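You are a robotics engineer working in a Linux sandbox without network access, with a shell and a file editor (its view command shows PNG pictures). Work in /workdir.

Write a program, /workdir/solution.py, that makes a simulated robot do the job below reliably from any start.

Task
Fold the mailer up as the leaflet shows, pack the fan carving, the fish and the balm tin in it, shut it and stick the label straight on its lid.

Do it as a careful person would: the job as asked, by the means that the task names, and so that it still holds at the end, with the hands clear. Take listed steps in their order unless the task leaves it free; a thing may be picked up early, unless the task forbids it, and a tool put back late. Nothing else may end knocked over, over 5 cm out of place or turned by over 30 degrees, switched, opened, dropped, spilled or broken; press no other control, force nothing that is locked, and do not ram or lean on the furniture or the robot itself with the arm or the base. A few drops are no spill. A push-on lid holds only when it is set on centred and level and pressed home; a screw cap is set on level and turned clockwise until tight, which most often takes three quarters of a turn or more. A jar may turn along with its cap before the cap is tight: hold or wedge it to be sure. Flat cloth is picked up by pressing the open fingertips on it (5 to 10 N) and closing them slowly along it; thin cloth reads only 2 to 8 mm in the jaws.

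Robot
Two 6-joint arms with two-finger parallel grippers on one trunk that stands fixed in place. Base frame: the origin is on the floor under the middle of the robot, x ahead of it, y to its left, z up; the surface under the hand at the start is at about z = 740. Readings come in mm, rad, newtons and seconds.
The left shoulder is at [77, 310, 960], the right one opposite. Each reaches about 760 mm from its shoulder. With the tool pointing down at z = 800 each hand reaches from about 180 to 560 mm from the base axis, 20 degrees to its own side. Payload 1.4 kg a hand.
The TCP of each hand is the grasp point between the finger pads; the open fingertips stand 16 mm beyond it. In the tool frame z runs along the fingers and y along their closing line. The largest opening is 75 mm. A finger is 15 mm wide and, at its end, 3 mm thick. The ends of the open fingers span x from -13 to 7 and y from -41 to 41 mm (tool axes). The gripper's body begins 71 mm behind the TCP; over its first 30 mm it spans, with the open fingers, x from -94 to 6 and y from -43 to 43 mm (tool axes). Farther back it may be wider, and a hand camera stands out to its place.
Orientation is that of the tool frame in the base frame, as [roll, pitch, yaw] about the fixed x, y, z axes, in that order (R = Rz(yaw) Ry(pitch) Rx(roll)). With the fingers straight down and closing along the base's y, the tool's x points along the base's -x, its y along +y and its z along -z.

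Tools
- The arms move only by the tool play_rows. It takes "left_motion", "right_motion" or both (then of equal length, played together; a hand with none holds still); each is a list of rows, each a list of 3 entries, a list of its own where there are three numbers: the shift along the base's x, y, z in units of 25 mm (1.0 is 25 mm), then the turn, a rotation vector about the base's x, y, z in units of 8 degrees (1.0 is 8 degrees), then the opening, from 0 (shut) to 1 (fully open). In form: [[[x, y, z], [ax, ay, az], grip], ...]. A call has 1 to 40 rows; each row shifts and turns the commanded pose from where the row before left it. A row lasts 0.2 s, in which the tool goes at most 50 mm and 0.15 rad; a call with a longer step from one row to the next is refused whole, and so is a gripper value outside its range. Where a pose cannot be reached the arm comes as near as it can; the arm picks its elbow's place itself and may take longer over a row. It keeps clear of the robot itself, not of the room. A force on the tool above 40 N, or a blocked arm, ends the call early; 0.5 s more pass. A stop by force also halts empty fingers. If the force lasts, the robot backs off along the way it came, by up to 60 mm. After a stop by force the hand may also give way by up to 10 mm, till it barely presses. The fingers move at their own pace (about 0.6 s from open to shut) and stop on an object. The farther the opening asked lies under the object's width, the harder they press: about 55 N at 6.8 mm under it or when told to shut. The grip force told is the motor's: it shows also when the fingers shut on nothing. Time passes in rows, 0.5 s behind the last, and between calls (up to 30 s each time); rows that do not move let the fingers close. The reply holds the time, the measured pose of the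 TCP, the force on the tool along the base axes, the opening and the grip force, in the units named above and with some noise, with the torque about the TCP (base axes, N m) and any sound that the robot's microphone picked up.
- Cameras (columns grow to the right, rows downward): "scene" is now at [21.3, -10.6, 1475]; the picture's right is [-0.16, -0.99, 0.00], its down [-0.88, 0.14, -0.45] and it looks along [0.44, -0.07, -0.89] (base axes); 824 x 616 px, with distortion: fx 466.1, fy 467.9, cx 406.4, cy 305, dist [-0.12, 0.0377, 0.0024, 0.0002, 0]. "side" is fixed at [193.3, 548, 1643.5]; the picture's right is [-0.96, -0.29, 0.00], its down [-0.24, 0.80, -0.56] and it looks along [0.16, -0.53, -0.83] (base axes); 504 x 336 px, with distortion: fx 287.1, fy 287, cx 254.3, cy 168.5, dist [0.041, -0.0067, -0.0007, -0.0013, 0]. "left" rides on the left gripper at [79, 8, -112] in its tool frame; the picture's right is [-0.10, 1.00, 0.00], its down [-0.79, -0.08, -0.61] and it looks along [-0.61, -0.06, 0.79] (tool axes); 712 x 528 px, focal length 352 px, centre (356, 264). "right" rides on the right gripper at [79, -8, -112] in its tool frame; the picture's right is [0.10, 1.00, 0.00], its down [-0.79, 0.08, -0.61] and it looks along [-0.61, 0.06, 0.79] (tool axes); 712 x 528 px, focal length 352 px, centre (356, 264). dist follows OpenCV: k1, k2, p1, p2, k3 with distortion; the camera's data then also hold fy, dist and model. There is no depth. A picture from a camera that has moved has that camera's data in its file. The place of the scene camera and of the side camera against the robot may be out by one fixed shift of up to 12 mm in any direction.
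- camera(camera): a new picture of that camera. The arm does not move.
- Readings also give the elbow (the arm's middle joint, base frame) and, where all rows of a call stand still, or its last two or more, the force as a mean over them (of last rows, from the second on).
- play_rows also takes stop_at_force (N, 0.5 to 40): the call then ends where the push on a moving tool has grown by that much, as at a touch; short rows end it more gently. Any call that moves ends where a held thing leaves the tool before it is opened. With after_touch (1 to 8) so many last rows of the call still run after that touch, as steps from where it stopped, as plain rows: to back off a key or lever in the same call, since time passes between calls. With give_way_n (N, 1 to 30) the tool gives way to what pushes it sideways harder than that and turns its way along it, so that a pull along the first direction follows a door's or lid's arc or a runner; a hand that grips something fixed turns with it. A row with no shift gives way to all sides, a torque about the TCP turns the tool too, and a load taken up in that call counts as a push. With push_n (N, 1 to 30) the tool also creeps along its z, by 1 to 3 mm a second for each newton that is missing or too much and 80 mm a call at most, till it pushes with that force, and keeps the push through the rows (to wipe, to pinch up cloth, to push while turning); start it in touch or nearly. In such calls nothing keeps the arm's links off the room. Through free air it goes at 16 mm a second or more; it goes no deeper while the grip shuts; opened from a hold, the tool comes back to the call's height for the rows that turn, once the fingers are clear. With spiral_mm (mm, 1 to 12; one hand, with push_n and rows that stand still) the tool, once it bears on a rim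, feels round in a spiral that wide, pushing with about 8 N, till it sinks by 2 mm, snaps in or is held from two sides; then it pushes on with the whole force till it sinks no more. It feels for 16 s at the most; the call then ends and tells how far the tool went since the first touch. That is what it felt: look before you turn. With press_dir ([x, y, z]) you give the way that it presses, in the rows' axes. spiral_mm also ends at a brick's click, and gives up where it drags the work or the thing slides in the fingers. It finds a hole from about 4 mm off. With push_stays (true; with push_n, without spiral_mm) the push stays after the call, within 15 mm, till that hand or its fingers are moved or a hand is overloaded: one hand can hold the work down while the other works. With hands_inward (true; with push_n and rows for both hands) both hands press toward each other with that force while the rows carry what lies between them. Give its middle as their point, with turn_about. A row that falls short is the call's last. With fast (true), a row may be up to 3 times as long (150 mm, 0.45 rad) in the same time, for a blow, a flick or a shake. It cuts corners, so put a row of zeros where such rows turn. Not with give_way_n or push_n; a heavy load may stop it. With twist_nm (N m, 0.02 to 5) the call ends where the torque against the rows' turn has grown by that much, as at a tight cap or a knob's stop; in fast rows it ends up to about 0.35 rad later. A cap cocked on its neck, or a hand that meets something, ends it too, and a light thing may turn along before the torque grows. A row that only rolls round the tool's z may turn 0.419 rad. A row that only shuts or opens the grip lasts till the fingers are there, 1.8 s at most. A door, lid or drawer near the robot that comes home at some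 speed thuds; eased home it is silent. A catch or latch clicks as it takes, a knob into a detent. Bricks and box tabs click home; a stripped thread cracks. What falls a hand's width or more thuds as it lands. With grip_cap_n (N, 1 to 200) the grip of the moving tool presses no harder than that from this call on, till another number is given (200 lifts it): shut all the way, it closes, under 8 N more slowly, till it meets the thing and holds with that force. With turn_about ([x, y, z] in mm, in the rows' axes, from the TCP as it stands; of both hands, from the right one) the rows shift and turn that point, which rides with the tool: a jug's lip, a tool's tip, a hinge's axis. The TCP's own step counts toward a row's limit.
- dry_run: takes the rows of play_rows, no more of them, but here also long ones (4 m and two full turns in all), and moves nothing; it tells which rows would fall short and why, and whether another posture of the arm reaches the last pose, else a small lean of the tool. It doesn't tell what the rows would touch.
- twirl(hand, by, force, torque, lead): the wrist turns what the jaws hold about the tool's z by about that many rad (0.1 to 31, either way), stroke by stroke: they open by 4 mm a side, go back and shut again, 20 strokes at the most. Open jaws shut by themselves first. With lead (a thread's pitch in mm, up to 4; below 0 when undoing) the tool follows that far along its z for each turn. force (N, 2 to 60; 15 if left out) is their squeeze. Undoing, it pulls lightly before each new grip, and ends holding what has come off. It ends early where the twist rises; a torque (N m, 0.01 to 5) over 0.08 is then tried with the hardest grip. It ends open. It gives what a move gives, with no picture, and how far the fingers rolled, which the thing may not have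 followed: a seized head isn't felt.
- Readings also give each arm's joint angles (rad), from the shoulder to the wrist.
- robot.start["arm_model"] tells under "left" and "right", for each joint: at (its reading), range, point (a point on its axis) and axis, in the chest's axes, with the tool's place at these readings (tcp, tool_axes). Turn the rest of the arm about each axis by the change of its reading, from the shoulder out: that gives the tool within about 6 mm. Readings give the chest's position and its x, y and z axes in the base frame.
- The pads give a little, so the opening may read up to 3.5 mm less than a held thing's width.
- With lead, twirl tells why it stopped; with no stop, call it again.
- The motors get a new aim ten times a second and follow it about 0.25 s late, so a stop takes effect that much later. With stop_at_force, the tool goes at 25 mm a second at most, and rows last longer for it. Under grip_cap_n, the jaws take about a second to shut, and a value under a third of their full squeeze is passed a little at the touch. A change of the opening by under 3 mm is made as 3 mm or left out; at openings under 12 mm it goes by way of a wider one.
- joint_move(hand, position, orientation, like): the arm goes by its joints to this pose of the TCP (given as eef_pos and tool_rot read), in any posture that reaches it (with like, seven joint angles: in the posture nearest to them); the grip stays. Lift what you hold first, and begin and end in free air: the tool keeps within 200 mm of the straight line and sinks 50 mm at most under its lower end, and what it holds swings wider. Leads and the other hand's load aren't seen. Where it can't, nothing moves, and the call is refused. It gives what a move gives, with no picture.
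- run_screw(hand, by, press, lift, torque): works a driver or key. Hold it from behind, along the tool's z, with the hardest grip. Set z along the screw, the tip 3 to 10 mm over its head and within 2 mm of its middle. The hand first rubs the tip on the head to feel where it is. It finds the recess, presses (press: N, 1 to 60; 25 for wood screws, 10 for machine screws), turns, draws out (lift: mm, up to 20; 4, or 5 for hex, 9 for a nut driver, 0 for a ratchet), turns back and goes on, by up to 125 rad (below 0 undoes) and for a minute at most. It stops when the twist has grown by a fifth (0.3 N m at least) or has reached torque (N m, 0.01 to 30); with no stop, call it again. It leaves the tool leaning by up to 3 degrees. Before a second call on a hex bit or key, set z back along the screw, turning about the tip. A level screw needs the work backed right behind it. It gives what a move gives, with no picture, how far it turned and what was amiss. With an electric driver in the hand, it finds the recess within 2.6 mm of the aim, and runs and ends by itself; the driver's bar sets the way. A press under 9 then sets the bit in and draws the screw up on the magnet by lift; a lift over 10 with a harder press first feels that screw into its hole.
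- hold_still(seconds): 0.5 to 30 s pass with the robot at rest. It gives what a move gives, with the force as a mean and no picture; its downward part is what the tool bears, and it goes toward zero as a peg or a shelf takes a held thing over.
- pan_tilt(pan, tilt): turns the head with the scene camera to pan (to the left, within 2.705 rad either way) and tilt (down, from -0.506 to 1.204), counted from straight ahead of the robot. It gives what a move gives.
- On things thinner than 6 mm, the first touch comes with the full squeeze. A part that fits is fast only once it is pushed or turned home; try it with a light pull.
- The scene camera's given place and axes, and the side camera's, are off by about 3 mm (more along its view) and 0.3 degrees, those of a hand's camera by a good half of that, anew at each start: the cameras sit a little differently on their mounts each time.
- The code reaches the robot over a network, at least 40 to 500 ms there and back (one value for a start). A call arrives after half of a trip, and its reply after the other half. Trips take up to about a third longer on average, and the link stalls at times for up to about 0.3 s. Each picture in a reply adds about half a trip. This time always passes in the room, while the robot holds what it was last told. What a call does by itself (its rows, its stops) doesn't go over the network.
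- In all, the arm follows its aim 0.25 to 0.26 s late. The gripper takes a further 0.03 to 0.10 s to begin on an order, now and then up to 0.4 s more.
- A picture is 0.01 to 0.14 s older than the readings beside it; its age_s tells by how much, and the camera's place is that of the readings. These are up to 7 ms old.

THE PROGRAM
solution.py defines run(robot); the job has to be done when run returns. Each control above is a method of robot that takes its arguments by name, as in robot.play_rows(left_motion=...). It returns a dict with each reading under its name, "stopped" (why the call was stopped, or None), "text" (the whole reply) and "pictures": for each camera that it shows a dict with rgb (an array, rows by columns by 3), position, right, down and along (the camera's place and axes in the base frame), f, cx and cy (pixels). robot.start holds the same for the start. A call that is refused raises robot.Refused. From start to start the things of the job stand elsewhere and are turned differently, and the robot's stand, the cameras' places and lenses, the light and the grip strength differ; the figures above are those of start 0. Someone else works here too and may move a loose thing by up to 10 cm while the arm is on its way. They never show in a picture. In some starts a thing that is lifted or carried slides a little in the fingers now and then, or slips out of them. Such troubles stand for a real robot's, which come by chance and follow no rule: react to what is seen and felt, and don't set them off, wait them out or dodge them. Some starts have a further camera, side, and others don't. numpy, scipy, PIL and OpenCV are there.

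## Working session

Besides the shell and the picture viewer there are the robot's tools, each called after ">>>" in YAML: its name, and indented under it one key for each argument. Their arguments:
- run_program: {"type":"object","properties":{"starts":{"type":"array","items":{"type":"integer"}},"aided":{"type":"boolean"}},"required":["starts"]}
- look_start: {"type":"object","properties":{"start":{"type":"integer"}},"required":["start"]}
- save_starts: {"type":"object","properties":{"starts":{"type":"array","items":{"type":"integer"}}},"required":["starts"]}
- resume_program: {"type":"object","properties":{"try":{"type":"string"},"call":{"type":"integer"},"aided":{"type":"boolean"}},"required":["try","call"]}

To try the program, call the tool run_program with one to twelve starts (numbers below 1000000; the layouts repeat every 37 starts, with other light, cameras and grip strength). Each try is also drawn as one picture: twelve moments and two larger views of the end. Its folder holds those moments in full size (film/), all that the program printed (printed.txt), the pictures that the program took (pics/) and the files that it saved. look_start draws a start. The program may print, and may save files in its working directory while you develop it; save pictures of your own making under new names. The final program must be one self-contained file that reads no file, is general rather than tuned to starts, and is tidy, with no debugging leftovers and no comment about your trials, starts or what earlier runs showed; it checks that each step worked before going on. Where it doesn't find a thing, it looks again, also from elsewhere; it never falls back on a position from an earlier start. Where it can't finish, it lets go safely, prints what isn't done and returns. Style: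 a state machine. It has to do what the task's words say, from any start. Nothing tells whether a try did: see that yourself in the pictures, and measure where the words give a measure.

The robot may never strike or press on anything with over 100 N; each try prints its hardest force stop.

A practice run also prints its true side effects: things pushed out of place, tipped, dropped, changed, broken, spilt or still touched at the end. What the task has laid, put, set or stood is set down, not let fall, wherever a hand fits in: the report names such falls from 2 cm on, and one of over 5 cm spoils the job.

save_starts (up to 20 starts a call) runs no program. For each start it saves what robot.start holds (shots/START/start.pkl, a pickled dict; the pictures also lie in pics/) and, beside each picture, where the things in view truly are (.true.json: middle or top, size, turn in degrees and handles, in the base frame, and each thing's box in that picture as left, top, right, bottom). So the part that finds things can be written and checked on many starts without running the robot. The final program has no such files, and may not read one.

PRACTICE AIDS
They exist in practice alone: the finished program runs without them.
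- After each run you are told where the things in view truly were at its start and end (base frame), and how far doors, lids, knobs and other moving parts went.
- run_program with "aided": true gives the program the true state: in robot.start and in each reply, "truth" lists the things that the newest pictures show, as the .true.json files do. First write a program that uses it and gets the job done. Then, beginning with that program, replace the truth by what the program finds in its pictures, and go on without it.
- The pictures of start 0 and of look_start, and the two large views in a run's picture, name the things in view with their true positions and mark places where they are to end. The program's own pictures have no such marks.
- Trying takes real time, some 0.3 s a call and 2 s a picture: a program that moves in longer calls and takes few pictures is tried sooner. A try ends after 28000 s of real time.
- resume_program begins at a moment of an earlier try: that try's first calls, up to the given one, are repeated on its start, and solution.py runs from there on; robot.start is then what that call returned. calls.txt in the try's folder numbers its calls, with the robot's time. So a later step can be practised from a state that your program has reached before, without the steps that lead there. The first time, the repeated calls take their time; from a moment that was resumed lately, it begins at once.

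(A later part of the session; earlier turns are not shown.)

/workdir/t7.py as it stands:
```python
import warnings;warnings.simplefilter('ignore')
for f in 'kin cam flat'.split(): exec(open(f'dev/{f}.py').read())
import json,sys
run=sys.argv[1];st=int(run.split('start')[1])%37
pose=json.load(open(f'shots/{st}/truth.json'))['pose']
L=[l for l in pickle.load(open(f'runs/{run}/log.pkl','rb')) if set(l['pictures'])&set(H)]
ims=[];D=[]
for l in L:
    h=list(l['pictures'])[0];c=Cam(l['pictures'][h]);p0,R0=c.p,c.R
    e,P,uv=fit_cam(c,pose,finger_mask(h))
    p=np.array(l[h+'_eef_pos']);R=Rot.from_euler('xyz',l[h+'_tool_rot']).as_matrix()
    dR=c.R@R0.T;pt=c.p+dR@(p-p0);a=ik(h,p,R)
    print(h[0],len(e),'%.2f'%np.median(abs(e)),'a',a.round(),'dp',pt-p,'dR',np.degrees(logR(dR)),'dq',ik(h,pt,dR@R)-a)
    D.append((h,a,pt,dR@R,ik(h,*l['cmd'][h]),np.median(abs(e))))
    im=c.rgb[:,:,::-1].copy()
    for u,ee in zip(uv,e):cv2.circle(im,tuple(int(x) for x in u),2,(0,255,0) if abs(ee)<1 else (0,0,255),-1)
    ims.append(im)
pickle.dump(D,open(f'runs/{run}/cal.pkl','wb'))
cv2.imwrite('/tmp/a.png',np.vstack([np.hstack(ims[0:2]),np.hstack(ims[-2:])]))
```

```bash
cd /workdir; ls; ls dev runs; cat dev/kin.py dev/cam.py
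```

```text
dev
m.py
pics
runs
shots
solution.py
start0
t1.py
t2.py
t3.py
t4.py
t5.py
t6.py
t7.py
t8.py
t9.py
tool_sheet.py
dev:
bot1.py
bot2.py
cam.py
e1.py
e2.py
e3.py
flat.py
kin.py
lib0.py

runs:
003_start0
004_start0
005_start0
006_start0
007_start0
008_start0
009_start0
010_start0
011_start0
import numpy as np, cv2, pickle, time
from scipy.spatial.transform import Rotation as Rot
np.set_printoptions(precision=1, suppress=True, linewidth=200)
H=('left','right'); SIDE={'left':1,'right':-1}
def rv(v): return cv2.Rodrigues(np.asarray(v,float))[0]
def Rx(d): return rv([np.radians(d),0,0])
def Ry(d): return rv([0,np.radians(d),0])
def Rz(d): return rv([0,0,np.radians(d)])
def logR(R): return Rot.from_matrix(R).as_rotvec()
DOWN=np.diag([-1.,1,-1])
T0=np.array([[0,0,1.],[0,1,0],[-1,0,0]])
LO=np.array([-147,-88,-88,-88,-88,-118.]);HI=np.array([147,118,85,88,88,118.])
def canon(h,q):
    s=-SIDE[h]; q=np.degrees(q)
    return np.array([s*q[0],q[1],q[3]-90,q[4],-s*(q[5]-90),s*q[6]])
def chain(h,a):
    p=np.array([60,300.*SIDE[h],960]);R=Rz(a[0]);P=[p];A=[R[:,2]]
    p=p+R@[20,0,0];P.append(p);A.append(R[:,1]);R=R@Ry(a[1])
    p=p+R@[0,0,264];P.append(p);A.append(R[:,1]);R=R@Ry(a[2])
    p=p+R@[245,0,60];P.append(p);A.append(R[:,1]);R=R@Ry(a[3])
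    p=p+R@[74,0,0];P.append(p);A.append(R[:,2]);R=R@Rz(a[4])
    P.append(p);A.append(R[:,0]);R=R@Rx(a[5])
    return np.array(P),np.array(A),p+R@[166.3,0,-44],R@T0
def fk(h,a): return chain(h,a)[2:]
def jac(h,a):
    P,A,p,R=chain(h,a); return np.vstack([np.cross(A,p-P).T,A.T])
def ik(h,p,R):
    L=R@T0.T; W=np.asarray(p,float)-L@[166.3,0,-44]-[60,300*SIDE[h],960]
    a1=np.arctan2(W[1],W[0]); M=rv([0,0,-a1])@L
    a5=np.arcsin(np.clip(M[1,0],-1,1)); ph=np.arctan2(-M[2,0],M[0,0]); a6=np.arctan2(-M[1,2],M[1,1])
    if ph<-2: ph+=2*np.pi
    r=np.hypot(W[0],W[1])-20-74*np.cos(ph); z=W[2]+74*np.sin(ph)
    l1,l2=264,np.hypot(245,60); c=(r*r+z*z-l1*l1-l2*l2)/(2*l1*l2)
    e=np.arccos(np.clip(c,-1,1))
    a2=np.arctan2(r,z)-np.arctan2(l2*np.sin(e),l1+l2*np.cos(e)); a3=e-np.arctan2(245,60)
    return np.degrees([a1,a2,a3,ph-a2-a3,a5,a6])
def margin(a): return min((a-LO).min(),(HI-a).min())
def frame(z,x):
    z=np.array(z,float);z/=np.linalg.norm(z);x=np.array(x,float);x-=z*(x@z);x/=np.linalg.norm(x)
    return np.c_[x,np.cross(z,x),z]
class Cam:
    def __init__(s,pic):
        s.rgb=pic['rgb']; s.p=np.array(pic['position'],float)
        u,_,vt=np.linalg.svd(np.c_[pic['right'],pic['down'],pic['along']]); s.R=u@vt
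        s.K=np.array([[pic['f'],0,pic['cx']],[0,pic.get('fy',pic['f']),pic['cy']],[0,0,1.]])
        s.d=np.array(pic.get('dist',np.zeros(5)),float)
    def proj(s,P):
        X=(np.asarray(P,float)-s.p)@s.R; z=np.maximum(X[...,2],1e-3); x=X[...,0]/z; y=X[...,1]/z
        k1,k2,p1,p2,k3=s.d; r=np.minimum(x*x+y*y,4); f=1+r*(k1+r*(k2+r*k3))
        u=x*f+2*p1*x*y+p2*(r+2*x*x); v=y*f+p1*(r+2*y*y)+2*p2*x*y
        return np.stack([u*s.K[0,0]+s.K[0,2],v*s.K[1,1]+s.K[1,2]],-1)
    def ray(s,uv):
        n=cv2.undistortPoints(np.asarray(uv,float).reshape(-1,1,2),s.K,s.d).reshape(-1,2)
        return np.c_[n,np.ones(len(n))]@s.R.T
    def on(s,uv,z):
        d=s.ray(uv); return s.p+d*((z-s.p[2])/d[:,2:])
    def ortho(s,o,ex,ey,w,h):
        P=np.asarray(o)+np.arange(w)[None,:,None]*np.asarray(ex)+np.arange(h)[:,None,None]*np.asarray(ey)
        uv=np.clip(s.proj(P),-1e4,1e4).astype(np.float32)
        return cv2.remap(s.rgb,uv[...,0],uv[...,1],cv2.INTER_CUBIC)
```

```bash
cd /workdir; cat dev/bot1.py dev/bot2.py; cat dev/e3.py; cat m.py
```

```text
class Bot:
    def __init__(s,robot):
        s.r=robot; s.last=robot.start
        if 'clock' not in s.last: s.last=robot.hold_still(seconds=0.5)
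        s.cmd={h:list(s.meas(h)) for h in H}
        s.grip={h:min(1,s.last[h+'_finger_gap']/75) for h in H}
        s.log=[]; s.v=True
    def meas(s,h):
        return np.array(s.last[h+'_eef_pos'],float),Rot.from_euler('xyz',s.last[h+'_tool_rot']).as_matrix()
    def q(s,h): return canon(h,s.last[h+'_joint angles'])
    def play(s,paths,**kw):
        rows={}
        for h,path in paths.items():
            rows[h]=[]
            for p,R,g in path:
                rows[h].append([list((p-s.cmd[h][0])/25),list(logR(R@s.cmd[h][1].T)/np.radians(8)),g])
                s.cmd[h]=[p,R]; s.grip[h]=g
        n=len(rows[h])
        for i in range(0,n,40):
            s.last=s.r.play_rows(**{h+'_motion':r[i:i+40] for h,r in rows.items()},**kw)
            if s.last['stopped']:
                for h in rows: s.cmd[h]=list(s.meas(h))
                break
        s.rec()
        if s.v:
          for h in paths:
            p,R=s.meas(h)
            print(h,'cmd',s.cmd[h][0],'err',p-s.cmd[h][0],'dq',s.q(h)-ik(h,*s.cmd[h]),'F',s.last[h+'_wrist_force'],s.last['stopped'])
    def goj(s,left=None,right=None,tail=0,rate=5,**kw):
        tg={h:t for h,t in zip(H,(left,right)) if t is not None}
        a0={h:ik(h,*s.cmd[h]) for h in tg}; a1={h:ik(h,t[0],t[1]) for h,t in tg.items()}
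        for h in tg: assert margin(a1[h])>0,(h,a1[h])
        n=max(1,int(max(np.abs(a1[h]-a0[h]).max() for h in tg)/rate))
        while True:
            paths={h:[(*fk(h,a0[h]+(a1[h]-a0[h])*i/n),tg[h][2]) for i in range(n+1)] for h in tg}
            if all(np.linalg.norm(a[0]-b[0])<48 and np.linalg.norm(logR(a[1]@b[1].T))<0.145 for P in paths.values() for a,b in zip(P,P[1:])): break
            n+=1
        s.play({h:P[1:]+P[-1:]*tail for h,P in paths.items()},**kw)
    def go(s,left=None,right=None,step=40,ang=0.14,tail=0,**kw):
        tg={h:t for h,t in zip(H,(left,right)) if t is not None}
        n=1
        for h,(p,R,g) in tg.items():
            n=max(n,int(np.ceil(np.linalg.norm(p-s.cmd[h][0])/step)),int(np.ceil(np.linalg.norm(logR(R@s.cmd[h][1].T))/ang)))
        paths={}
        for h,(p,R,g) in tg.items():
            p0,R0=s.cmd[h];w=logR(R@R0.T)
            paths[h]=[(p0+(p-p0)*i/n,rv(w*i/n)@R0,g) for i in list(range(1,n+1))+[n]*tail]
        s.play(paths,**kw)
    def rec(s,**k):
        s.log.append(dict(s.last,cmd={h:list(s.cmd[h]) for h in H},**k))
    def cam(s,c):
        r=s.r.camera(camera=c); s.rec(); s.log[-1].update(r)
        s.truth={t['name']:t for t in r.get('truth',[])}
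        return r['pictures'][c]
TIP=np.array([-2,0,16.])
SHORT={'front wall':'F','back wall':'B','lid':'L','outer wall':'o','wall top':'t','inner wall':'i','front ear':'fe','back ear':'be','lid wing':'w'}
def short(n):
    n=n[7:]
    for s in('left ','right '):
        if n.startswith(s): return s[0].upper()+SHORT.get(n[len(s):],n[len(s):])
    return SHORT.get(n,n)
class Bot2(Bot):
    """poses are of the fingertip middle, in the calibrated world"""
    def __init__(s,robot,cal):
        super().__init__(robot); s.cal=cal; s.v=False
        s.aim={h:s.true(h) for h in H}
    def true(s,h,a=None):
        c=s.cal[h]; a=ik(h,*s.meas(h)) if a is None else a
        p,R=fk(h,a+c[:6]); return p+c[6:9]+R@TIP,R
    def joints(s,h,p,R):
        c=s.cal[h]; return ik(h,np.array(p)-c[6:9]-R@TIP,R)-c[:6]
    def path(s,left=None,right=None,tail=0,**kw):
        tg={h:t for h,t in zip(H,(left,right)) if t is not None}
        n=max(len(t) for t in tg.values())+tail;P={}
        for h,t in tg.items():
            t=t+t[-1:]*(n-len(t)); A=[s.joints(h,p,R) for p,R,g in t]
            m=min(A,key=margin)
            if margin(m)<0: print('LIMIT',h,m)
            P[h]=[(*fk(h,a),x[2]) for a,x in zip(A,t)]; s.aim[h]=(np.array(t[-1][0],float),t[-1][1])
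        s.play(P,**kw)
        if s.last['stopped']: print('STOP',s.last['stopped']); s.aim.update({h:s.true(h) for h in tg})
    def seg(s,h,p,R=None,g=None,step=25,ang=0.1,frm=None):
        p0,R0=frm or s.aim[h]; R=R0 if R is None else R; g=s.grip[h] if g is None else g; w=logR(R@R0.T);p=np.array(p,float)
        n=max(1,int(np.ceil(np.linalg.norm(p-p0)/step)),int(np.ceil(np.linalg.norm(w)/ang)))
        return [(p0+(p-p0)*i/n,rv(w*i/n)@R0,g) for i in range(1,n+1)]
    def lin(s,h,p,R=None,g=None,step=25,tail=0,**kw): s.path(**{h:s.seg(h,p,R,g,step)},tail=tail,**kw)
    def jnt(s,h,p,R,g):
        s.goj(**{h:(*fk(h,s.joints(h,p,R)),g)},tail=1); s.aim[h]=(np.array(p,float),R)
    def show(s,h,tag=''):
        p,R=s.true(h)
        T={t['name']:t for t in s.last.get('truth',[])};m=T.get('mailer',{})
        print(tag,h[0],'t%.0f'%s.last['clock'],'at',p,'err',p-s.aim[h][0],'F',s.last[h+'_wrist_force'],'gap',s.last[h+'_finger_gap'],'|',m.get('centre'),m.get('yaw'),m.get('tilt'),' '.join(f"{short(n)}={t['now']:.0f}" for n,t in T.items() if 'now' in t and abs(t['now'])>0.5))
CAL0={'left':np.array([-0.2,0.29,0.91,-0.81,1.55,1.5,-0.64,-4.09,0.69]),'right':np.array([-0.36,-0.55,0.87,2.65,0.38,5.47,15.87,-2.43,0.64])}
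import builtins
_out=open('out.txt','w')
def print(*a): builtins.print(*a,file=_out,flush=True)
LAG=np.array([0.12,0.3,0.3,0.55,0.6,0.65])
class Bot3(Bot2):
    def __init__(s,robot,cal):
        super().__init__(robot,cal); s.des={h:ik(h,*s.meas(h)) for h in H}; s.lead={h:np.zeros(6) for h in H}
    def run_joints(s,A,**kw):
        P={}
        for h,rows in A.items():
            P[h]=[]
            for a,g in rows:
                s.lead[h]=np.clip(s.lead[h]+(a-s.des[h])*8,-LAG,LAG); s.des[h]=a
                P[h].append((*fk(h,a+s.lead[h]),g))
        s.play(P,**kw); s.log[-1]['des']=dict(s.des)
        if s.last['stopped']:
            print('STOP',s.last['stopped'])
            for h in A: s.aim[h]=s.true(h); s.des[h]=ik(h,*s.meas(h)); s.lead[h]=np.zeros(6)
    def path(s,left=None,right=None,tail=0,**kw):
        tg={h:t for h,t in zip(H,(left,right)) if t is not None}
        n=max(len(t) for t in tg.values())+tail;A={}
        for h,t in tg.items():
            t=t+t[-1:]*(n-len(t)); A[h]=[(s.joints(h,p,R),g) for p,R,g in t]
            m=min((a for a,g in A[h]),key=margin)
            if margin(m)<0: print('LIMIT',h,m)
            s.aim[h]=(np.array(t[-1][0],float),t[-1][1])
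        s.run_joints(A,**kw)
    def jnt(s,h,p,R,g):
        a0=s.des[h];a1=s.joints(h,p,R);n=max(2,int(abs(a1-a0).max()/5))
        assert margin(a1)>0,a1
        while True:
            Q=[fk(h,a0+(a1-a0)*i/n) for i in range(n+1)]
            if all(np.linalg.norm(a[0]-b[0])<38 and np.linalg.norm(logR(a[1]@b[1].T))<0.10 for a,b in zip(Q,Q[1:])): break
            n+=1
        s.aim[h]=(np.array(p,float),R)
        s.run_joints({h:[(a0+(a1-a0)*i/n,g) for i in list(range(1,n))+[n-.4,n-.1,n]]})
    def touch(s,h,p,depth=4):
        s.lin(h,p+[0,0,6]); s.lin(h,p-[0,0,depth],step=3)
        return s.true(h)[0][2]+0.06*s.last[h+'_wrist_force'][2]
KJ=np.array([350,350,400,30,22,20.])
class Bot4(Bot3):
    def __init__(s,robot,cal):
        super().__init__(robot,cal); s.F={h:np.zeros(3) for h in H}
    def path(s,left=None,right=None,tail=0,**kw):
        tg={h:t for h,t in zip(H,(left,right)) if t is not None}
        n=max(len(t) for t in tg.values())+tail;P={}
        for h,t in tg.items():
            t=t+t[-1:]*(n-len(t)); P[h]=[];worst=99
            for w in t:
                p,R,g=w[:3];F=np.array(w[3],float) if len(w)>3 else np.zeros(3)
                a=s.joints(h,p,R)
                if margin(a)<min(0,worst): worst=-99;print('LIMIT',h,a)
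                s.lead[h]=np.clip(s.lead[h]+(a-s.des[h])*8,-LAG,LAG); s.des[h]=a
                tau=jac(h,a).T@np.r_[F,np.cross(R@TIP,F)]/1000
                P[h].append((*fk(h,a+s.lead[h]+np.degrees(tau/KJ)),g))
            s.aim[h]=(np.array(p,float),R);s.F[h]=F
        s.play(P,**kw)
        if s.last['stopped']:
            print('STOP',s.last['stopped'])
            for h in P: s.aim[h]=s.true(h); s.des[h]=ik(h,*s.meas(h)); s.lead[h]=np.zeros(6)
PIV={'mailer':(0,0),'mailer right outer wall':(0,-98.3),'mailer left outer wall':(0,98.3),'mailer back wall':(61.5,0),'mailer front wall':(-61.5,0)}
def true_pose(b):
    T={t['name']:t for t in b.last['truth']}
    A=np.array([complex(*v) for n,v in PIV.items() if n in T]);B=np.array([complex(*T[n].get('pivot',T[n]['centre'])[:2]) for n in PIV if n in T])
    r=((B-B.mean())*np.conj(A-A.mean())).sum()+3000*np.exp(1j*np.radians(T['mailer']['yaw']+90));r/=abs(r);c=B.mean()-r*A.mean()
    return np.array([c.real,c.imag,740]),Rz(np.degrees(np.angle(r)))
def run(robot):
    b=Bot4(robot,CAL0)
    C=np.array([294,-123,740.]);M=Rz(0.6)
    W=lambda u,v,z:C+M@[u,v,z]
    R=M@Rx(25)@DOWN
    b.jnt('right',W(0,-265,30),R,0);b.cam('scene')
    RL=Rz(-70)@Ry(-25)@DOWN
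    b.jnt('left',W(90,20,40),RL,1)
    b.lin('left',W(90,20,8))
    b.lin('left',W(90,20,-2),step=4);b.show('left')
    Z=np.array([0,0,1.]);rng=np.random.default_rng(1)
    u,hv,r=90,95,57.5
    for k in range(40):
        tilt=[3,10,17,25][k%4];zo=[-0.5,-1.2,-2,-3,-4][k%5];F=[9,14][k//20]
        C,M=true_pose(b)
        g=0.6;R=M@Rx(tilt)@DOWN;o=-R@[0,-37.5*g,0]
        d=lambda a:M@[0,-np.cos(np.radians(a)),np.sin(np.radians(a))]
        Hn=W(u,-hv,1.5)
        b.lin('right',Hn+d(0)*(r+6)+[0,0,12]+o,R,g)
        if k==0:b.cam('right')
        z=b.touch('right',Hn+d(0)*(r+5)+o+[0,0,2]);zz=z-o[2]-740;o[2]=z-Hn[2]
        b.path(right=[(Hn+d(0)*(r+5-i)+o+Z*zo,R,g,-d(0)*i*F/5) for i in range(6)])
        e=b.true('right')[0]-(Hn+d(0)*r+o);f=b.last['right_wrist_force']
        b.path(right=[(Hn+d(a)*r+o,R,g,-d(a)*8) for a in np.arange(0,10.1,2.5)])
        e2=b.true('right')[0]-b.aim['right'][0]
        print(tilt,zo,F,'z%.1f'%zz,e[1:],f[1:],e2[1].round(1),[round(t['now']) for t in b.last['truth'] if t['name']=='mailer right back ear'])
        b.lin('right',Hn+d(10)*(r+10)+o)
    pickle.dump(b.log,open('log.pkl','wb'))
#!/usr/bin/env python3
# montage: m.py [-w width] [-c cols] [-r x0,y0,x1,y1] files
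import sys,cv2,numpy as np,argparse,os
p=argparse.ArgumentParser();p.add_argument('-w',type=int,default=520);p.add_argument('-c',type=int,default=3);p.add_argument('-r');p.add_argument('-o',default='/tmp/m.jpg');p.add_argument('f',nargs='+');a=p.parse_args()
ims=[]
for f in a.f:
    im=cv2.imread(f)
    if a.r and ('scene' in f or 'film' in f):
        x0,y0,x1,y1=map(int,a.r.split(','));im=im[y0:y1,x0:x1]
    h=a.w*3//4
    s=min(a.w/im.shape[1],h/im.shape[0])
    im=cv2.resize(im,None,fx=s,fy=s,interpolation=cv2.INTER_AREA if s<1 else cv2.INTER_CUBIC)
    c=np.zeros((h,a.w,3),np.uint8);c[:im.shape[0],:im.shape[1]]=im[:h,:a.w]
    cv2.putText(c,os.path.basename(f)[:-4],(3,14),0,0.5,(0,0,0),3);cv2.putText(c,os.path.basename(f)[:-4],(3,14),0,0.5,(0,255,255),1)
    ims.append(c)
while len(ims)%a.c: ims.append(ims[0]*0)
cv2.imwrite(a.o,np.vstack([np.hstack(ims[i:i+a.c]) for i in range(0,len(ims),a.c)]),[1,90])
```

```bash
cd /workdir; cat dev/flat.py dev/t6.py dev/t7.py dev/t8.py
```

```text
HALF=[(322,0),(322,63),(319.3,73),(312,80.3),(302,83),(255,83),(255,88),(247.3,88),(225,150.8),(187.5,150.8),(165,135),(149,118),(140.3,103),(137,88.5),(133,95),(129.5,129.5),(116,152.5),(64.5,152.5),(63,152.5),(63,173),(59,173),(56.5,250),(0,250)]
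HALF2=[(0,250),(-56.5,250),(-59,173),(-63,173),(-63,152.5),(-66,152.5),(-116,152.5),(-129.5,129.5),(-132,96),(-134.5,96),(-134.5,12)]
def flat_samples(step=12):
    out=[]
    for sg in (1,-1):
        for P in (HALF,HALF2):
            P=np.array(P,float)*[1,sg]
            for a,b in zip(P,P[1:]):
                L=np.linalg.norm(b-a);t=(b-a)/L;n=np.array([t[1],-t[0]])*sg;k=int(L/step+0.3)
                for i in range(k):
                    m=a+(b-a)*(i+.5)/k
                    if abs(m[1])>249 and 16<abs(m[0])<49: continue
                    out.append((*m,*n,0))
        for (a,b) in [((61.5,0),(61.5,92)),((-61.5,0),(-61.5,92)),((134.6,0),(134.6,84)),((254.4,0),(254.4,80)),((-15,98.2),(15,98.2)),((68,95),(128,95)),((-68,95),(-128,95)),((142,87.3),(244,87.3))]:
            a=np.array(a)*[1,sg];b=np.array(b)*[1,sg];L=np.linalg.norm(b-a);t=(b-a)/L;k=int(L/step)
            for i in range(k): out.append((*(a+(b-a)*(i+.5)/k),t[1],-t[0],1))
    return np.array(out)
FS=flat_samples()
def flat_measure(cam,g,pose,rng,mask=None):
    R=Rz(pose[2]);P=np.c_[FS[:,:2],np.zeros(len(FS))]@R.T+[pose[0],pose[1],743];N=np.c_[FS[:,2:4],np.zeros(len(FS))]@R.T;T=np.cross([0,0,1],N)
    v=cam.p-P;side=np.maximum((v*N).sum(1)/v[:,2]*3,0)
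    ds=0.5;W=6;o=np.arange(-rng-W,rng+W+.01,ds)
    Q=P[:,None,None]+o[None,:,None,None]*N[:,None,None]+np.linspace(-5,5,9)[None,None,:,None]*T[:,None,None]
    uv=np.clip(cam.proj(Q),-1e4,1e4).astype(np.float32).reshape(len(P),-1,2)
    pr=cv2.remap(g,uv[...,0],uv[...,1],cv2.INTER_LINEAR,borderValue=np.nan).reshape(len(P),len(o),-1).mean(2)
    mmpx=1/np.maximum(np.abs(np.cross(cam.proj(P+N)-cam.proj(P),(lambda t:t/np.linalg.norm(t,axis=1,keepdims=True))(cam.proj(P+T)-cam.proj(P)+1e-9))),1e-3)
    x=np.arange(-W,W+.01,ds);from scipy.special import erf
    res=[]
    for i in np.where(np.isfinite(pr).all(1)&((P-cam.p)@cam.R[:,2]>20)&(mmpx<3))[0]:
        sg=0.9*mmpx[i]*1.414
        st=lambda a:0.5+0.5*erf((x-a)/sg)
        t=-0.8*st(0)+1.0*st(side[i]) if FS[i,4]==0 else -0.12*np.exp(-x*x/(2*2.0**2+sg*sg))
        t=t-t.mean();nt=np.linalg.norm(t)
        w=np.lib.stride_tricks.sliding_window_view(pr[i],len(x));w=w-w.mean(1,keepdims=True)
        c=w@t/nt/np.sqrt((w*w).sum(1)+0.1*nt*nt)
        k=c.argmax()
        if c[k]<0.55 or k==0 or k==len(c)-1: continue
        d=(k+0.5*(c[k-1]-c[k+1])/(c[k-1]-2*c[k]+c[k+1]))*ds-rng
        res.append((i,d))
    idx=np.array([r[0] for r in res],int);d=np.array([r[1] for r in res])
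    return P[idx],T[idx],cam.proj(P[idx]+N[idx]*d[:,None])
def fit_cam(cam,pose,mask=None,rngs=(25,15,8,4,3)):
    from scipy.optimize import least_squares
    g=np.log(cam.rgb[...,:2].astype(np.float32).mean(2)+8)
    if mask is not None: g[mask]=np.nan
    for rng in rngs:
        P,T,uv=flat_measure(cam,g,pose,rng)
        t=cam.proj(P+T)-cam.proj(P);n=np.c_[t[:,1],-t[:,0]]/np.linalg.norm(t,axis=1,keepdims=True)
        p0,R0=cam.p,cam.R
        def f(x):
            cam.p=p0+x[:3];cam.R=rv(x[3:]/200)@R0
            return np.r_[((cam.proj(P)-uv)*n).sum(1),x*0.02]
        r=least_squares(f,np.zeros(6),loss='soft_l1',f_scale=0.5)
        r=least_squares(f,r.x,loss='cauchy',f_scale=rng/6);e=f(r.x)[:-6]
    return e,P,uv
def finger_mask(h):
    m=np.zeros((528,712),np.uint8);P=np.array([(354,203),(375,245),(455,345),(460,385),(522,385),(522,528),(150,528),(150,398),(240,398),(255,325),(335,245)])
    if h=='left':P[:,0]=712-P[:,0]
    return cv2.dilate(cv2.fillPoly(m,[P],1),np.ones((11,11)))>0cat: dev/t6.py: No such file or directory
cat: dev/t7.py: No such file or directory
cat: dev/t8.py: No such file or directory
```

```bash
cd /workdir; cat t6.py t7.py t8.py; cat dev/e1.py dev/e2.py; ls start0/pics runs/011_start0 runs/010_start0 runs/010_start0/pics; cat shots/0/truth.json | head -c 3000
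```

```text
exec(open('dev/kin.py').read());exec(open('dev/cam.py').read())
import json,glob
acc=[]
S=2.
for i in range(37):
    s=pickle.load(open(f'shots/{i}/start.pkl','rb'))
    T={}
    for f in glob.glob(f'shots/{i}/pics/*.true.json'):
        for t in json.load(open(f))['things']: T[t['name']]=t
    ref={'mailer':(0,0),'mailer right outer wall':(0,-135),'mailer left outer wall':(0,135),'mailer right inner wall':(0,-214.2),'mailer left inner wall':(0,214.2),'mailer right wall top':(0,-175),'mailer left wall top':(0,175),'mailer right front ear':(-96.7,-122.6),'mailer left front ear':(-96.7,122.6),'mailer right back ear':(96.7,-122.6),'mailer left back ear':(96.7,122.6),'mailer back wall':(98.1,0),'mailer front wall':(-97.8,0),'mailer lid':(194.5,0)}
    A=np.array([complex(*v) for n,v in ref.items() if n in T]);B=np.array([complex(*T[n]['centre'][:2]) for n in ref if n in T])
    r=((B-B.mean())*np.conj(A-A.mean())).sum();r/=abs(r);c=B.mean()-r*A.mean()
    pose=[c.real,c.imag,np.degrees(np.angle(r))];json.dump(dict(T,pose=pose),open(f'shots/{i}/truth.json','w'))
    R=Rz(pose[2]);cam=Cam(s['pictures']['scene'])
    im=cam.ortho(np.array([c.real,c.imag,743])+R@[340,280,0],R@[0,-1/S,0],R@[-1/S,0,0],int(560*S),int(500*S))
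    acc.append(im)
def feat(im):
    g=np.log(im[...,0].astype(np.float32)+10);m=(im[...,0].astype(float)>1.2*im[...,2])&(im[...,0]>70)
    m=cv2.erode(m.astype(np.uint8),np.ones((15,15)))
    return np.clip(cv2.GaussianBlur(g,(0,0),2)-cv2.GaussianBlur(g,(0,0),6),-.05,.05)*m,m
ref=feat(acc[18])[0];out=[]
for i,im in enumerate(acc):
    f,m=feat(im);r=cv2.matchTemplate(ref,f[40:-40,40:-40],cv2.TM_CCORR);y,x=np.unravel_index(r.argmax(),r.shape)
    print(i,(x-40)/S,(y-40)/S,end=' | ')
    g=im[...,0].astype(np.float32);g/=np.median(g[560:800,300:800][m[560:800,300:800]>0]);g[m==0]=np.nan
    out.append(np.roll(g,(y-40,x-40),(0,1)))
g=np.nanmedian(np.array(out),0)
im=cv2.cvtColor(np.clip((np.nan_to_num(g)-0.7)*350,0,255).astype(np.uint8),cv2.COLOR_GRAY2BGR)
for v in range(-250,300,50): cv2.line(im,(int((280-v)*S),0),(int((280-v)*S),15),(0,0,255));cv2.putText(im,str(v),(int((280-v)*S),25),0,0.4,(0,0,255))
cv2.drawMarker(im,(560,680),(0,0,255))
cv2.imwrite('/tmp/a.png',im)
import warnings;warnings.simplefilter('ignore')
for f in 'kin cam flat'.split(): exec(open(f'dev/{f}.py').read())
import json,sys
run=sys.argv[1];st=int(run.split('start')[1])%37
pose=json.load(open(f'shots/{st}/truth.json'))['pose']
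L=[l for l in pickle.load(open(f'runs/{run}/log.pkl','rb')) if set(l['pictures'])&set(H)]
ims=[];D=[]
for l in L:
    h=list(l['pictures'])[0];c=Cam(l['pictures'][h]);p0,R0=c.p,c.R
    e,P,uv=fit_cam(c,pose,finger_mask(h))
    p=np.array(l[h+'_eef_pos']);R=Rot.from_euler('xyz',l[h+'_tool_rot']).as_matrix()
    dR=c.R@R0.T;pt=c.p+dR@(p-p0);a=ik(h,p,R)
    print(h[0],len(e),'%.2f'%np.median(abs(e)),'a',a.round(),'dp',pt-p,'dR',np.degrees(logR(dR)),'dq',ik(h,pt,dR@R)-a)
    D.append((h,a,pt,dR@R,ik(h,*l['cmd'][h]),np.median(abs(e))))
    im=c.rgb[:,:,::-1].copy()
    for u,ee in zip(uv,e):cv2.circle(im,tuple(int(x) for x in u),2,(0,255,0) if abs(ee)<1 else (0,0,255),-1)
    ims.append(im)
pickle.dump(D,open(f'runs/{run}/cal.pkl','wb'))
cv2.imwrite('/tmp/a.png',np.vstack([np.hstack(ims[0:2]),np.hstack(ims[-2:])]))
import warnings;warnings.simplefilter('ignore')
for f in 'kin cam flat'.split(): exec(open(f'dev/{f}.py').read())
import sys
from scipy.optimize import least_squares
D=pickle.load(open(f'runs/{sys.argv[1]}/cal.pkl','rb'))
def grav(h,a):
    P,A,p,R=chain(h,a)
    ms=[(1.47,(P[1]+P[2])/2,1),(0.98,(P[2]+P[3])/2,2),(0.47,(P[3]+P[4])/2,3),(0.4,P[4],4),(0.7,p+R@[-44,0,-85],5)]
    return np.array([sum(np.cross(c-P[j],[0,0,-9.81*m])@A[j] for m,c,k in ms if k>=j) for j in range(6)])/1000
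for h in H:
  d=[x for x in D if x[0]==h and np.linalg.norm(fk(h,x[1])[0]-x[2])<18]
  G=[grav(h,x[1]) for x in d]
  for name,sig in dict(off=[5,1e-3,1e-3,1e-3,1e-3,1e-3,1e-5],cam=[5,1.7,.17,1e-3,1e-3,1e-3,1e-5],base=[5,1.7,.17,10,1e-3,1e-3,1e-5],grav=[5,1.7,.17,1e-3,.5,1e-3,1e-5],back=[5,1.7,.17,1e-3,1e-3,.5,1e-5],gain=[5,1.7,.17,1e-3,1e-3,1e-3,.02],tool=[5,10,2,1e-3,1e-3,1e-3,1e-5],all=[5,1.7,.17,10,.5,.5,1e-5]).items():
    S=np.repeat(sig,[6,3,3,3,6,6,6])
    def f(y):
        x=y*S;r=[]
        for (hh,a,pt,Rt,ac,_),g in zip(d,G):
            p,R=fk(h,a+x[:6]+x[15:21]*g+x[21:27]*np.sign(ac-a)+x[27:33]*a);p=p+R@x[6:9]+x[12:15];R=R@rv(np.radians(x[9:12]))
            r+=[*(p-pt),*(np.degrees(logR(R@Rt.T))*4)]
        return np.r_[r,y*0.7]
    r=least_squares(f,np.zeros(33),loss='soft_l1');e=r.fun[:-33].reshape(-1,6)
    print(h,name,'%.1f'%r.cost,np.median(abs(e),0).round(2).tolist(),[round(float(v),2) for v,s in zip(r.x*S,S) if s>2e-3])
  print(e)
def run(robot):
    import os
    print(os.getcwd(), [m for m in dir(robot) if not m.startswith('_')])
    b=Bot(robot)
    t=time.time()
    b.go(right=([300,-400,1000],DOWN,1))
    print(time.time()-t,b.last.keys(), b.last['text'], list(b.last['pictures']))
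    print(b.last.get('truth'))
    t=time.time()
    b.cam('scene')
    print(time.time()-t,b.last.keys(), b.last['text'], list(b.last['pictures']))
    b.go(right=([300,-125,900],Ry(20)@DOWN,1))
    b.cam('right')
    b.go(right=([420,-125,900],Ry(10)@DOWN,1))
    b.cam('right')
    b.go(right=([520,-125,900],Ry(-35)@DOWN,1))
    b.cam('right')
    b.go(right=([380,-450,880],Ry(-10)@DOWN,1))
    b.cam('right')
    b.go(right=([330,-450,800],Ry(-30)@DOWN,1))
    b.cam('right')
    b.cam('scene')
    b.go(right=([330,-300,950],DOWN,1))
    b.go(right=([330,-100,900],DOWN,0),left=([300,120,950],Rz(-60)@Ry(-30)@DOWN,1))
    b.cam('left');b.cam('right');b.cam('scene');b.cam('side')
    pickle.dump(b.log,open('log.pkl','wb'))
def run(robot):
    b=Bot(robot)
    b.goj(right=([330,-50,1150],frame([0,1,0],[0,0,-1]),1))
    z=np.array([0.5,0.85,0.2]);z/=np.linalg.norm(z)
    c=np.array([260,-130,1230.]); v=c-[21,-10,1475]; v/=np.linalg.norm(v); z-=v*(z@v)
    R=frame(z,-np.cross(z,v)*np.sign(np.cross(z,v)[0]))
    b.goj(right=(c+R@[40,0,50],R,0)); b.cam('scene')
    R=frame(z,v)
    b.goj(right=(c+R@[40,0,50],R,0)); b.cam('scene')
    b.goj(right=(c+R@[40,0,50],R,1),tail=3); b.cam('scene')
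    b.goj(right=([300,-200,950],DOWN,0))
    rng=np.random.default_rng(0)
    for h in ('right','left'):
        k=0
        while k<14:
            p=np.array([330,-120,850])+rng.uniform(-1,1,3)*[90,130,30]
            R=Rz(SIDE[h]*-rng.uniform(-30,130))@Ry(rng.uniform(-30,25))@Rx(rng.uniform(-25,25))@DOWN
            if margin(ik(h,p,R))<8: continue
            if min((p+R@np.array(x))[0] for x in ([100,0,-112],[-94,43,-71],[-94,-43,-71]))<200: continue
            b.goj(**{h:(p,R,0)},tail=2); b.cam(h); k+=1
        b.goj(**{h:([300,400*SIDE[h],950],DOWN,0)})
    pickle.dump(b.log,open('log.pkl','wb'))
runs/010_start0:
calls.txt
film
film.png
log.pkl
out.txt
pics
printed.txt
solution.py

runs/010_start0/pics:
000_left.json
000_left.png
000_right.json
000_right.png
000_scene.json
000_scene.png
000_side.json
000_side.png
002_scene.json
002_scene.png
048_right.json
048_right.png
062_scene.json
062_scene.png
082_right.json
082_right.png
095_scene.json
095_scene.png

runs/011_start0:
calls.txt
film
film.png
log.pkl
out.txt
pics
printed.txt
solution.py

start0/pics:
000_left.json
000_left.png
000_right.json
000_right.png
000_scene.json
000_scene.png
000_side.json
000_side.png
{"mailer": {"name": "mailer", "centre": [294.0, -123.0, 741.0], "size": [196.0, 123.0, 3.0], "yaw": -89.0, "tilt": 0, "foot_top_z": [740.0, 743.0]}, "fan carving": {"name": "fan carving", "centre": [550.0, 215.0, 757.0], "size": [97.0, 54.0, 16.0], "yaw": -90.0, "tilt": 0, "foot_top_z": [749.0, 765.0]}, "mailer inside": {"name": "mailer inside", "top": [298.0, -123.0, 743.0], "size": [152.0, 96.0], "yaw": -89.0}, "fish": {"name": "fish", "centre": [470.0, 216.0, 757.0], "size": [92.0, 35.0, 17.0], "yaw": -90.0, "tilt": 0, "foot_top_z": [749.0, 766.0], "box": [147, 296, 195, 320]}, "balm tin": {"name": "balm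 tin", "centre": [390.0, 215.0, 757.0], "size": [49.0, 49.0, 16.0], "yaw": -90.0, "tilt": 0, "foot_top_z": [749.0, 765.0], "box": [126, 233, 180, 277]}, "label": {"name": "label", "centre": [463.0, -449.0, 815.0], "size": [60.0, 90.0, 0.0], "yaw": -93.0, "tilt": 0, "foot_top_z": [814.0, 816.0]}, "yellow duster": {"name": "yellow duster", "centre": [308.0, 366.0, 758.0], "corners": [[209.0, 347.0, 744.0], [409.0, 299.0, 741.0], [390.0, 405.0, 753.0], [230.0, 416.0, 741.0]], "top_z": 802.0, "own_corners": [[218.0, 404.0, 741.0], [199.0, 359.0, 741.0], [398.0, 365.0, 741.0], [348.0, 435.0, 743.0]], "lies_open": 0.31, "box": [189, 26, 350, 258]}, "mailer right back ear": {"name": "mailer right back ear", "centre": [392.0, -245.0, 741.0], "handles": [[388.0, -267.0, 741.0]], "moves": "turns", "axis": [-1.0, -0.01, 0.0], "pivot": [394.0, -217.0, 741.0], "now": 0.0, "shut_open": [90.0, 0.0]}, "mailer right outer wall": {"name": "mailer right outer wall", "centre": [295.0, -258.0, 741.0], "moves": "turns", "axis": [-1.0, -0.01, 0.0], "pivot": [295.0, -221.0, 741.0], "now": 0.0, "shut_open": [90.0, 0.0]}, "mailer back wall": {"name": "mailer back wall", "centre": [392.0, -122.0, 741.0], "moves": "turns", "axis": [0.01, -1.0, 0.0], "pivot": [355.0, -122.0, 741.0], "now": -0.0, "shut_open": [90.0, 0.0]}, "mailer right wall top": {"name": "mailer right wall top", "centre": [296.0, -298.0, 741.0], "moves": "turns", "axis": [-1.0, -0.01, 0.0], "pivot": [295.0, -294.0, 741.0], "now": 0.0, "shut_open": [90.0, 0.0]}, "mailer right inner wall": {"name": "mailer right inner wall", "centre": [296.0, -337.0, 741.0], "handles": [[296.0, -365.0, 741.0]], "moves": "turns", "axis": [-1.0, -0.01, 0.0], "pivot": [296.0, -301.0, 741.0], "now": 0.0, "shut_open": [90.0, 0.0]}, "mailer right front ear":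 {"name": "mailer right front ear", "centre": [198.0, -246.0, 741.0], "handles": [[202.0, -268.0, 741.0]], "moves": "turns", "axis": [-1.0, -0.01, 0.0], "pivot": [196.0, -219.0, 741.0], "now": -0.0, "shut_open": [90.0, 0.0]}, "mailer right lid wing": {"name": "mailer right lid wing", "centre": [490.0, -236.0, 741.0], "handles": [[502.0, -264.0, 741.0]], "moves": "turns", "axis": [-1.0, -0.01, 0.0], "pivot": [488.0, -208.0, 741.0], "now": 0.0, "shut_open": [90.0, 0.0]}, "mailer front wall": {"name": "mailer front wall", "centre": [196.0, -124.0, 741.0], "moves": "turns", "axis"
```

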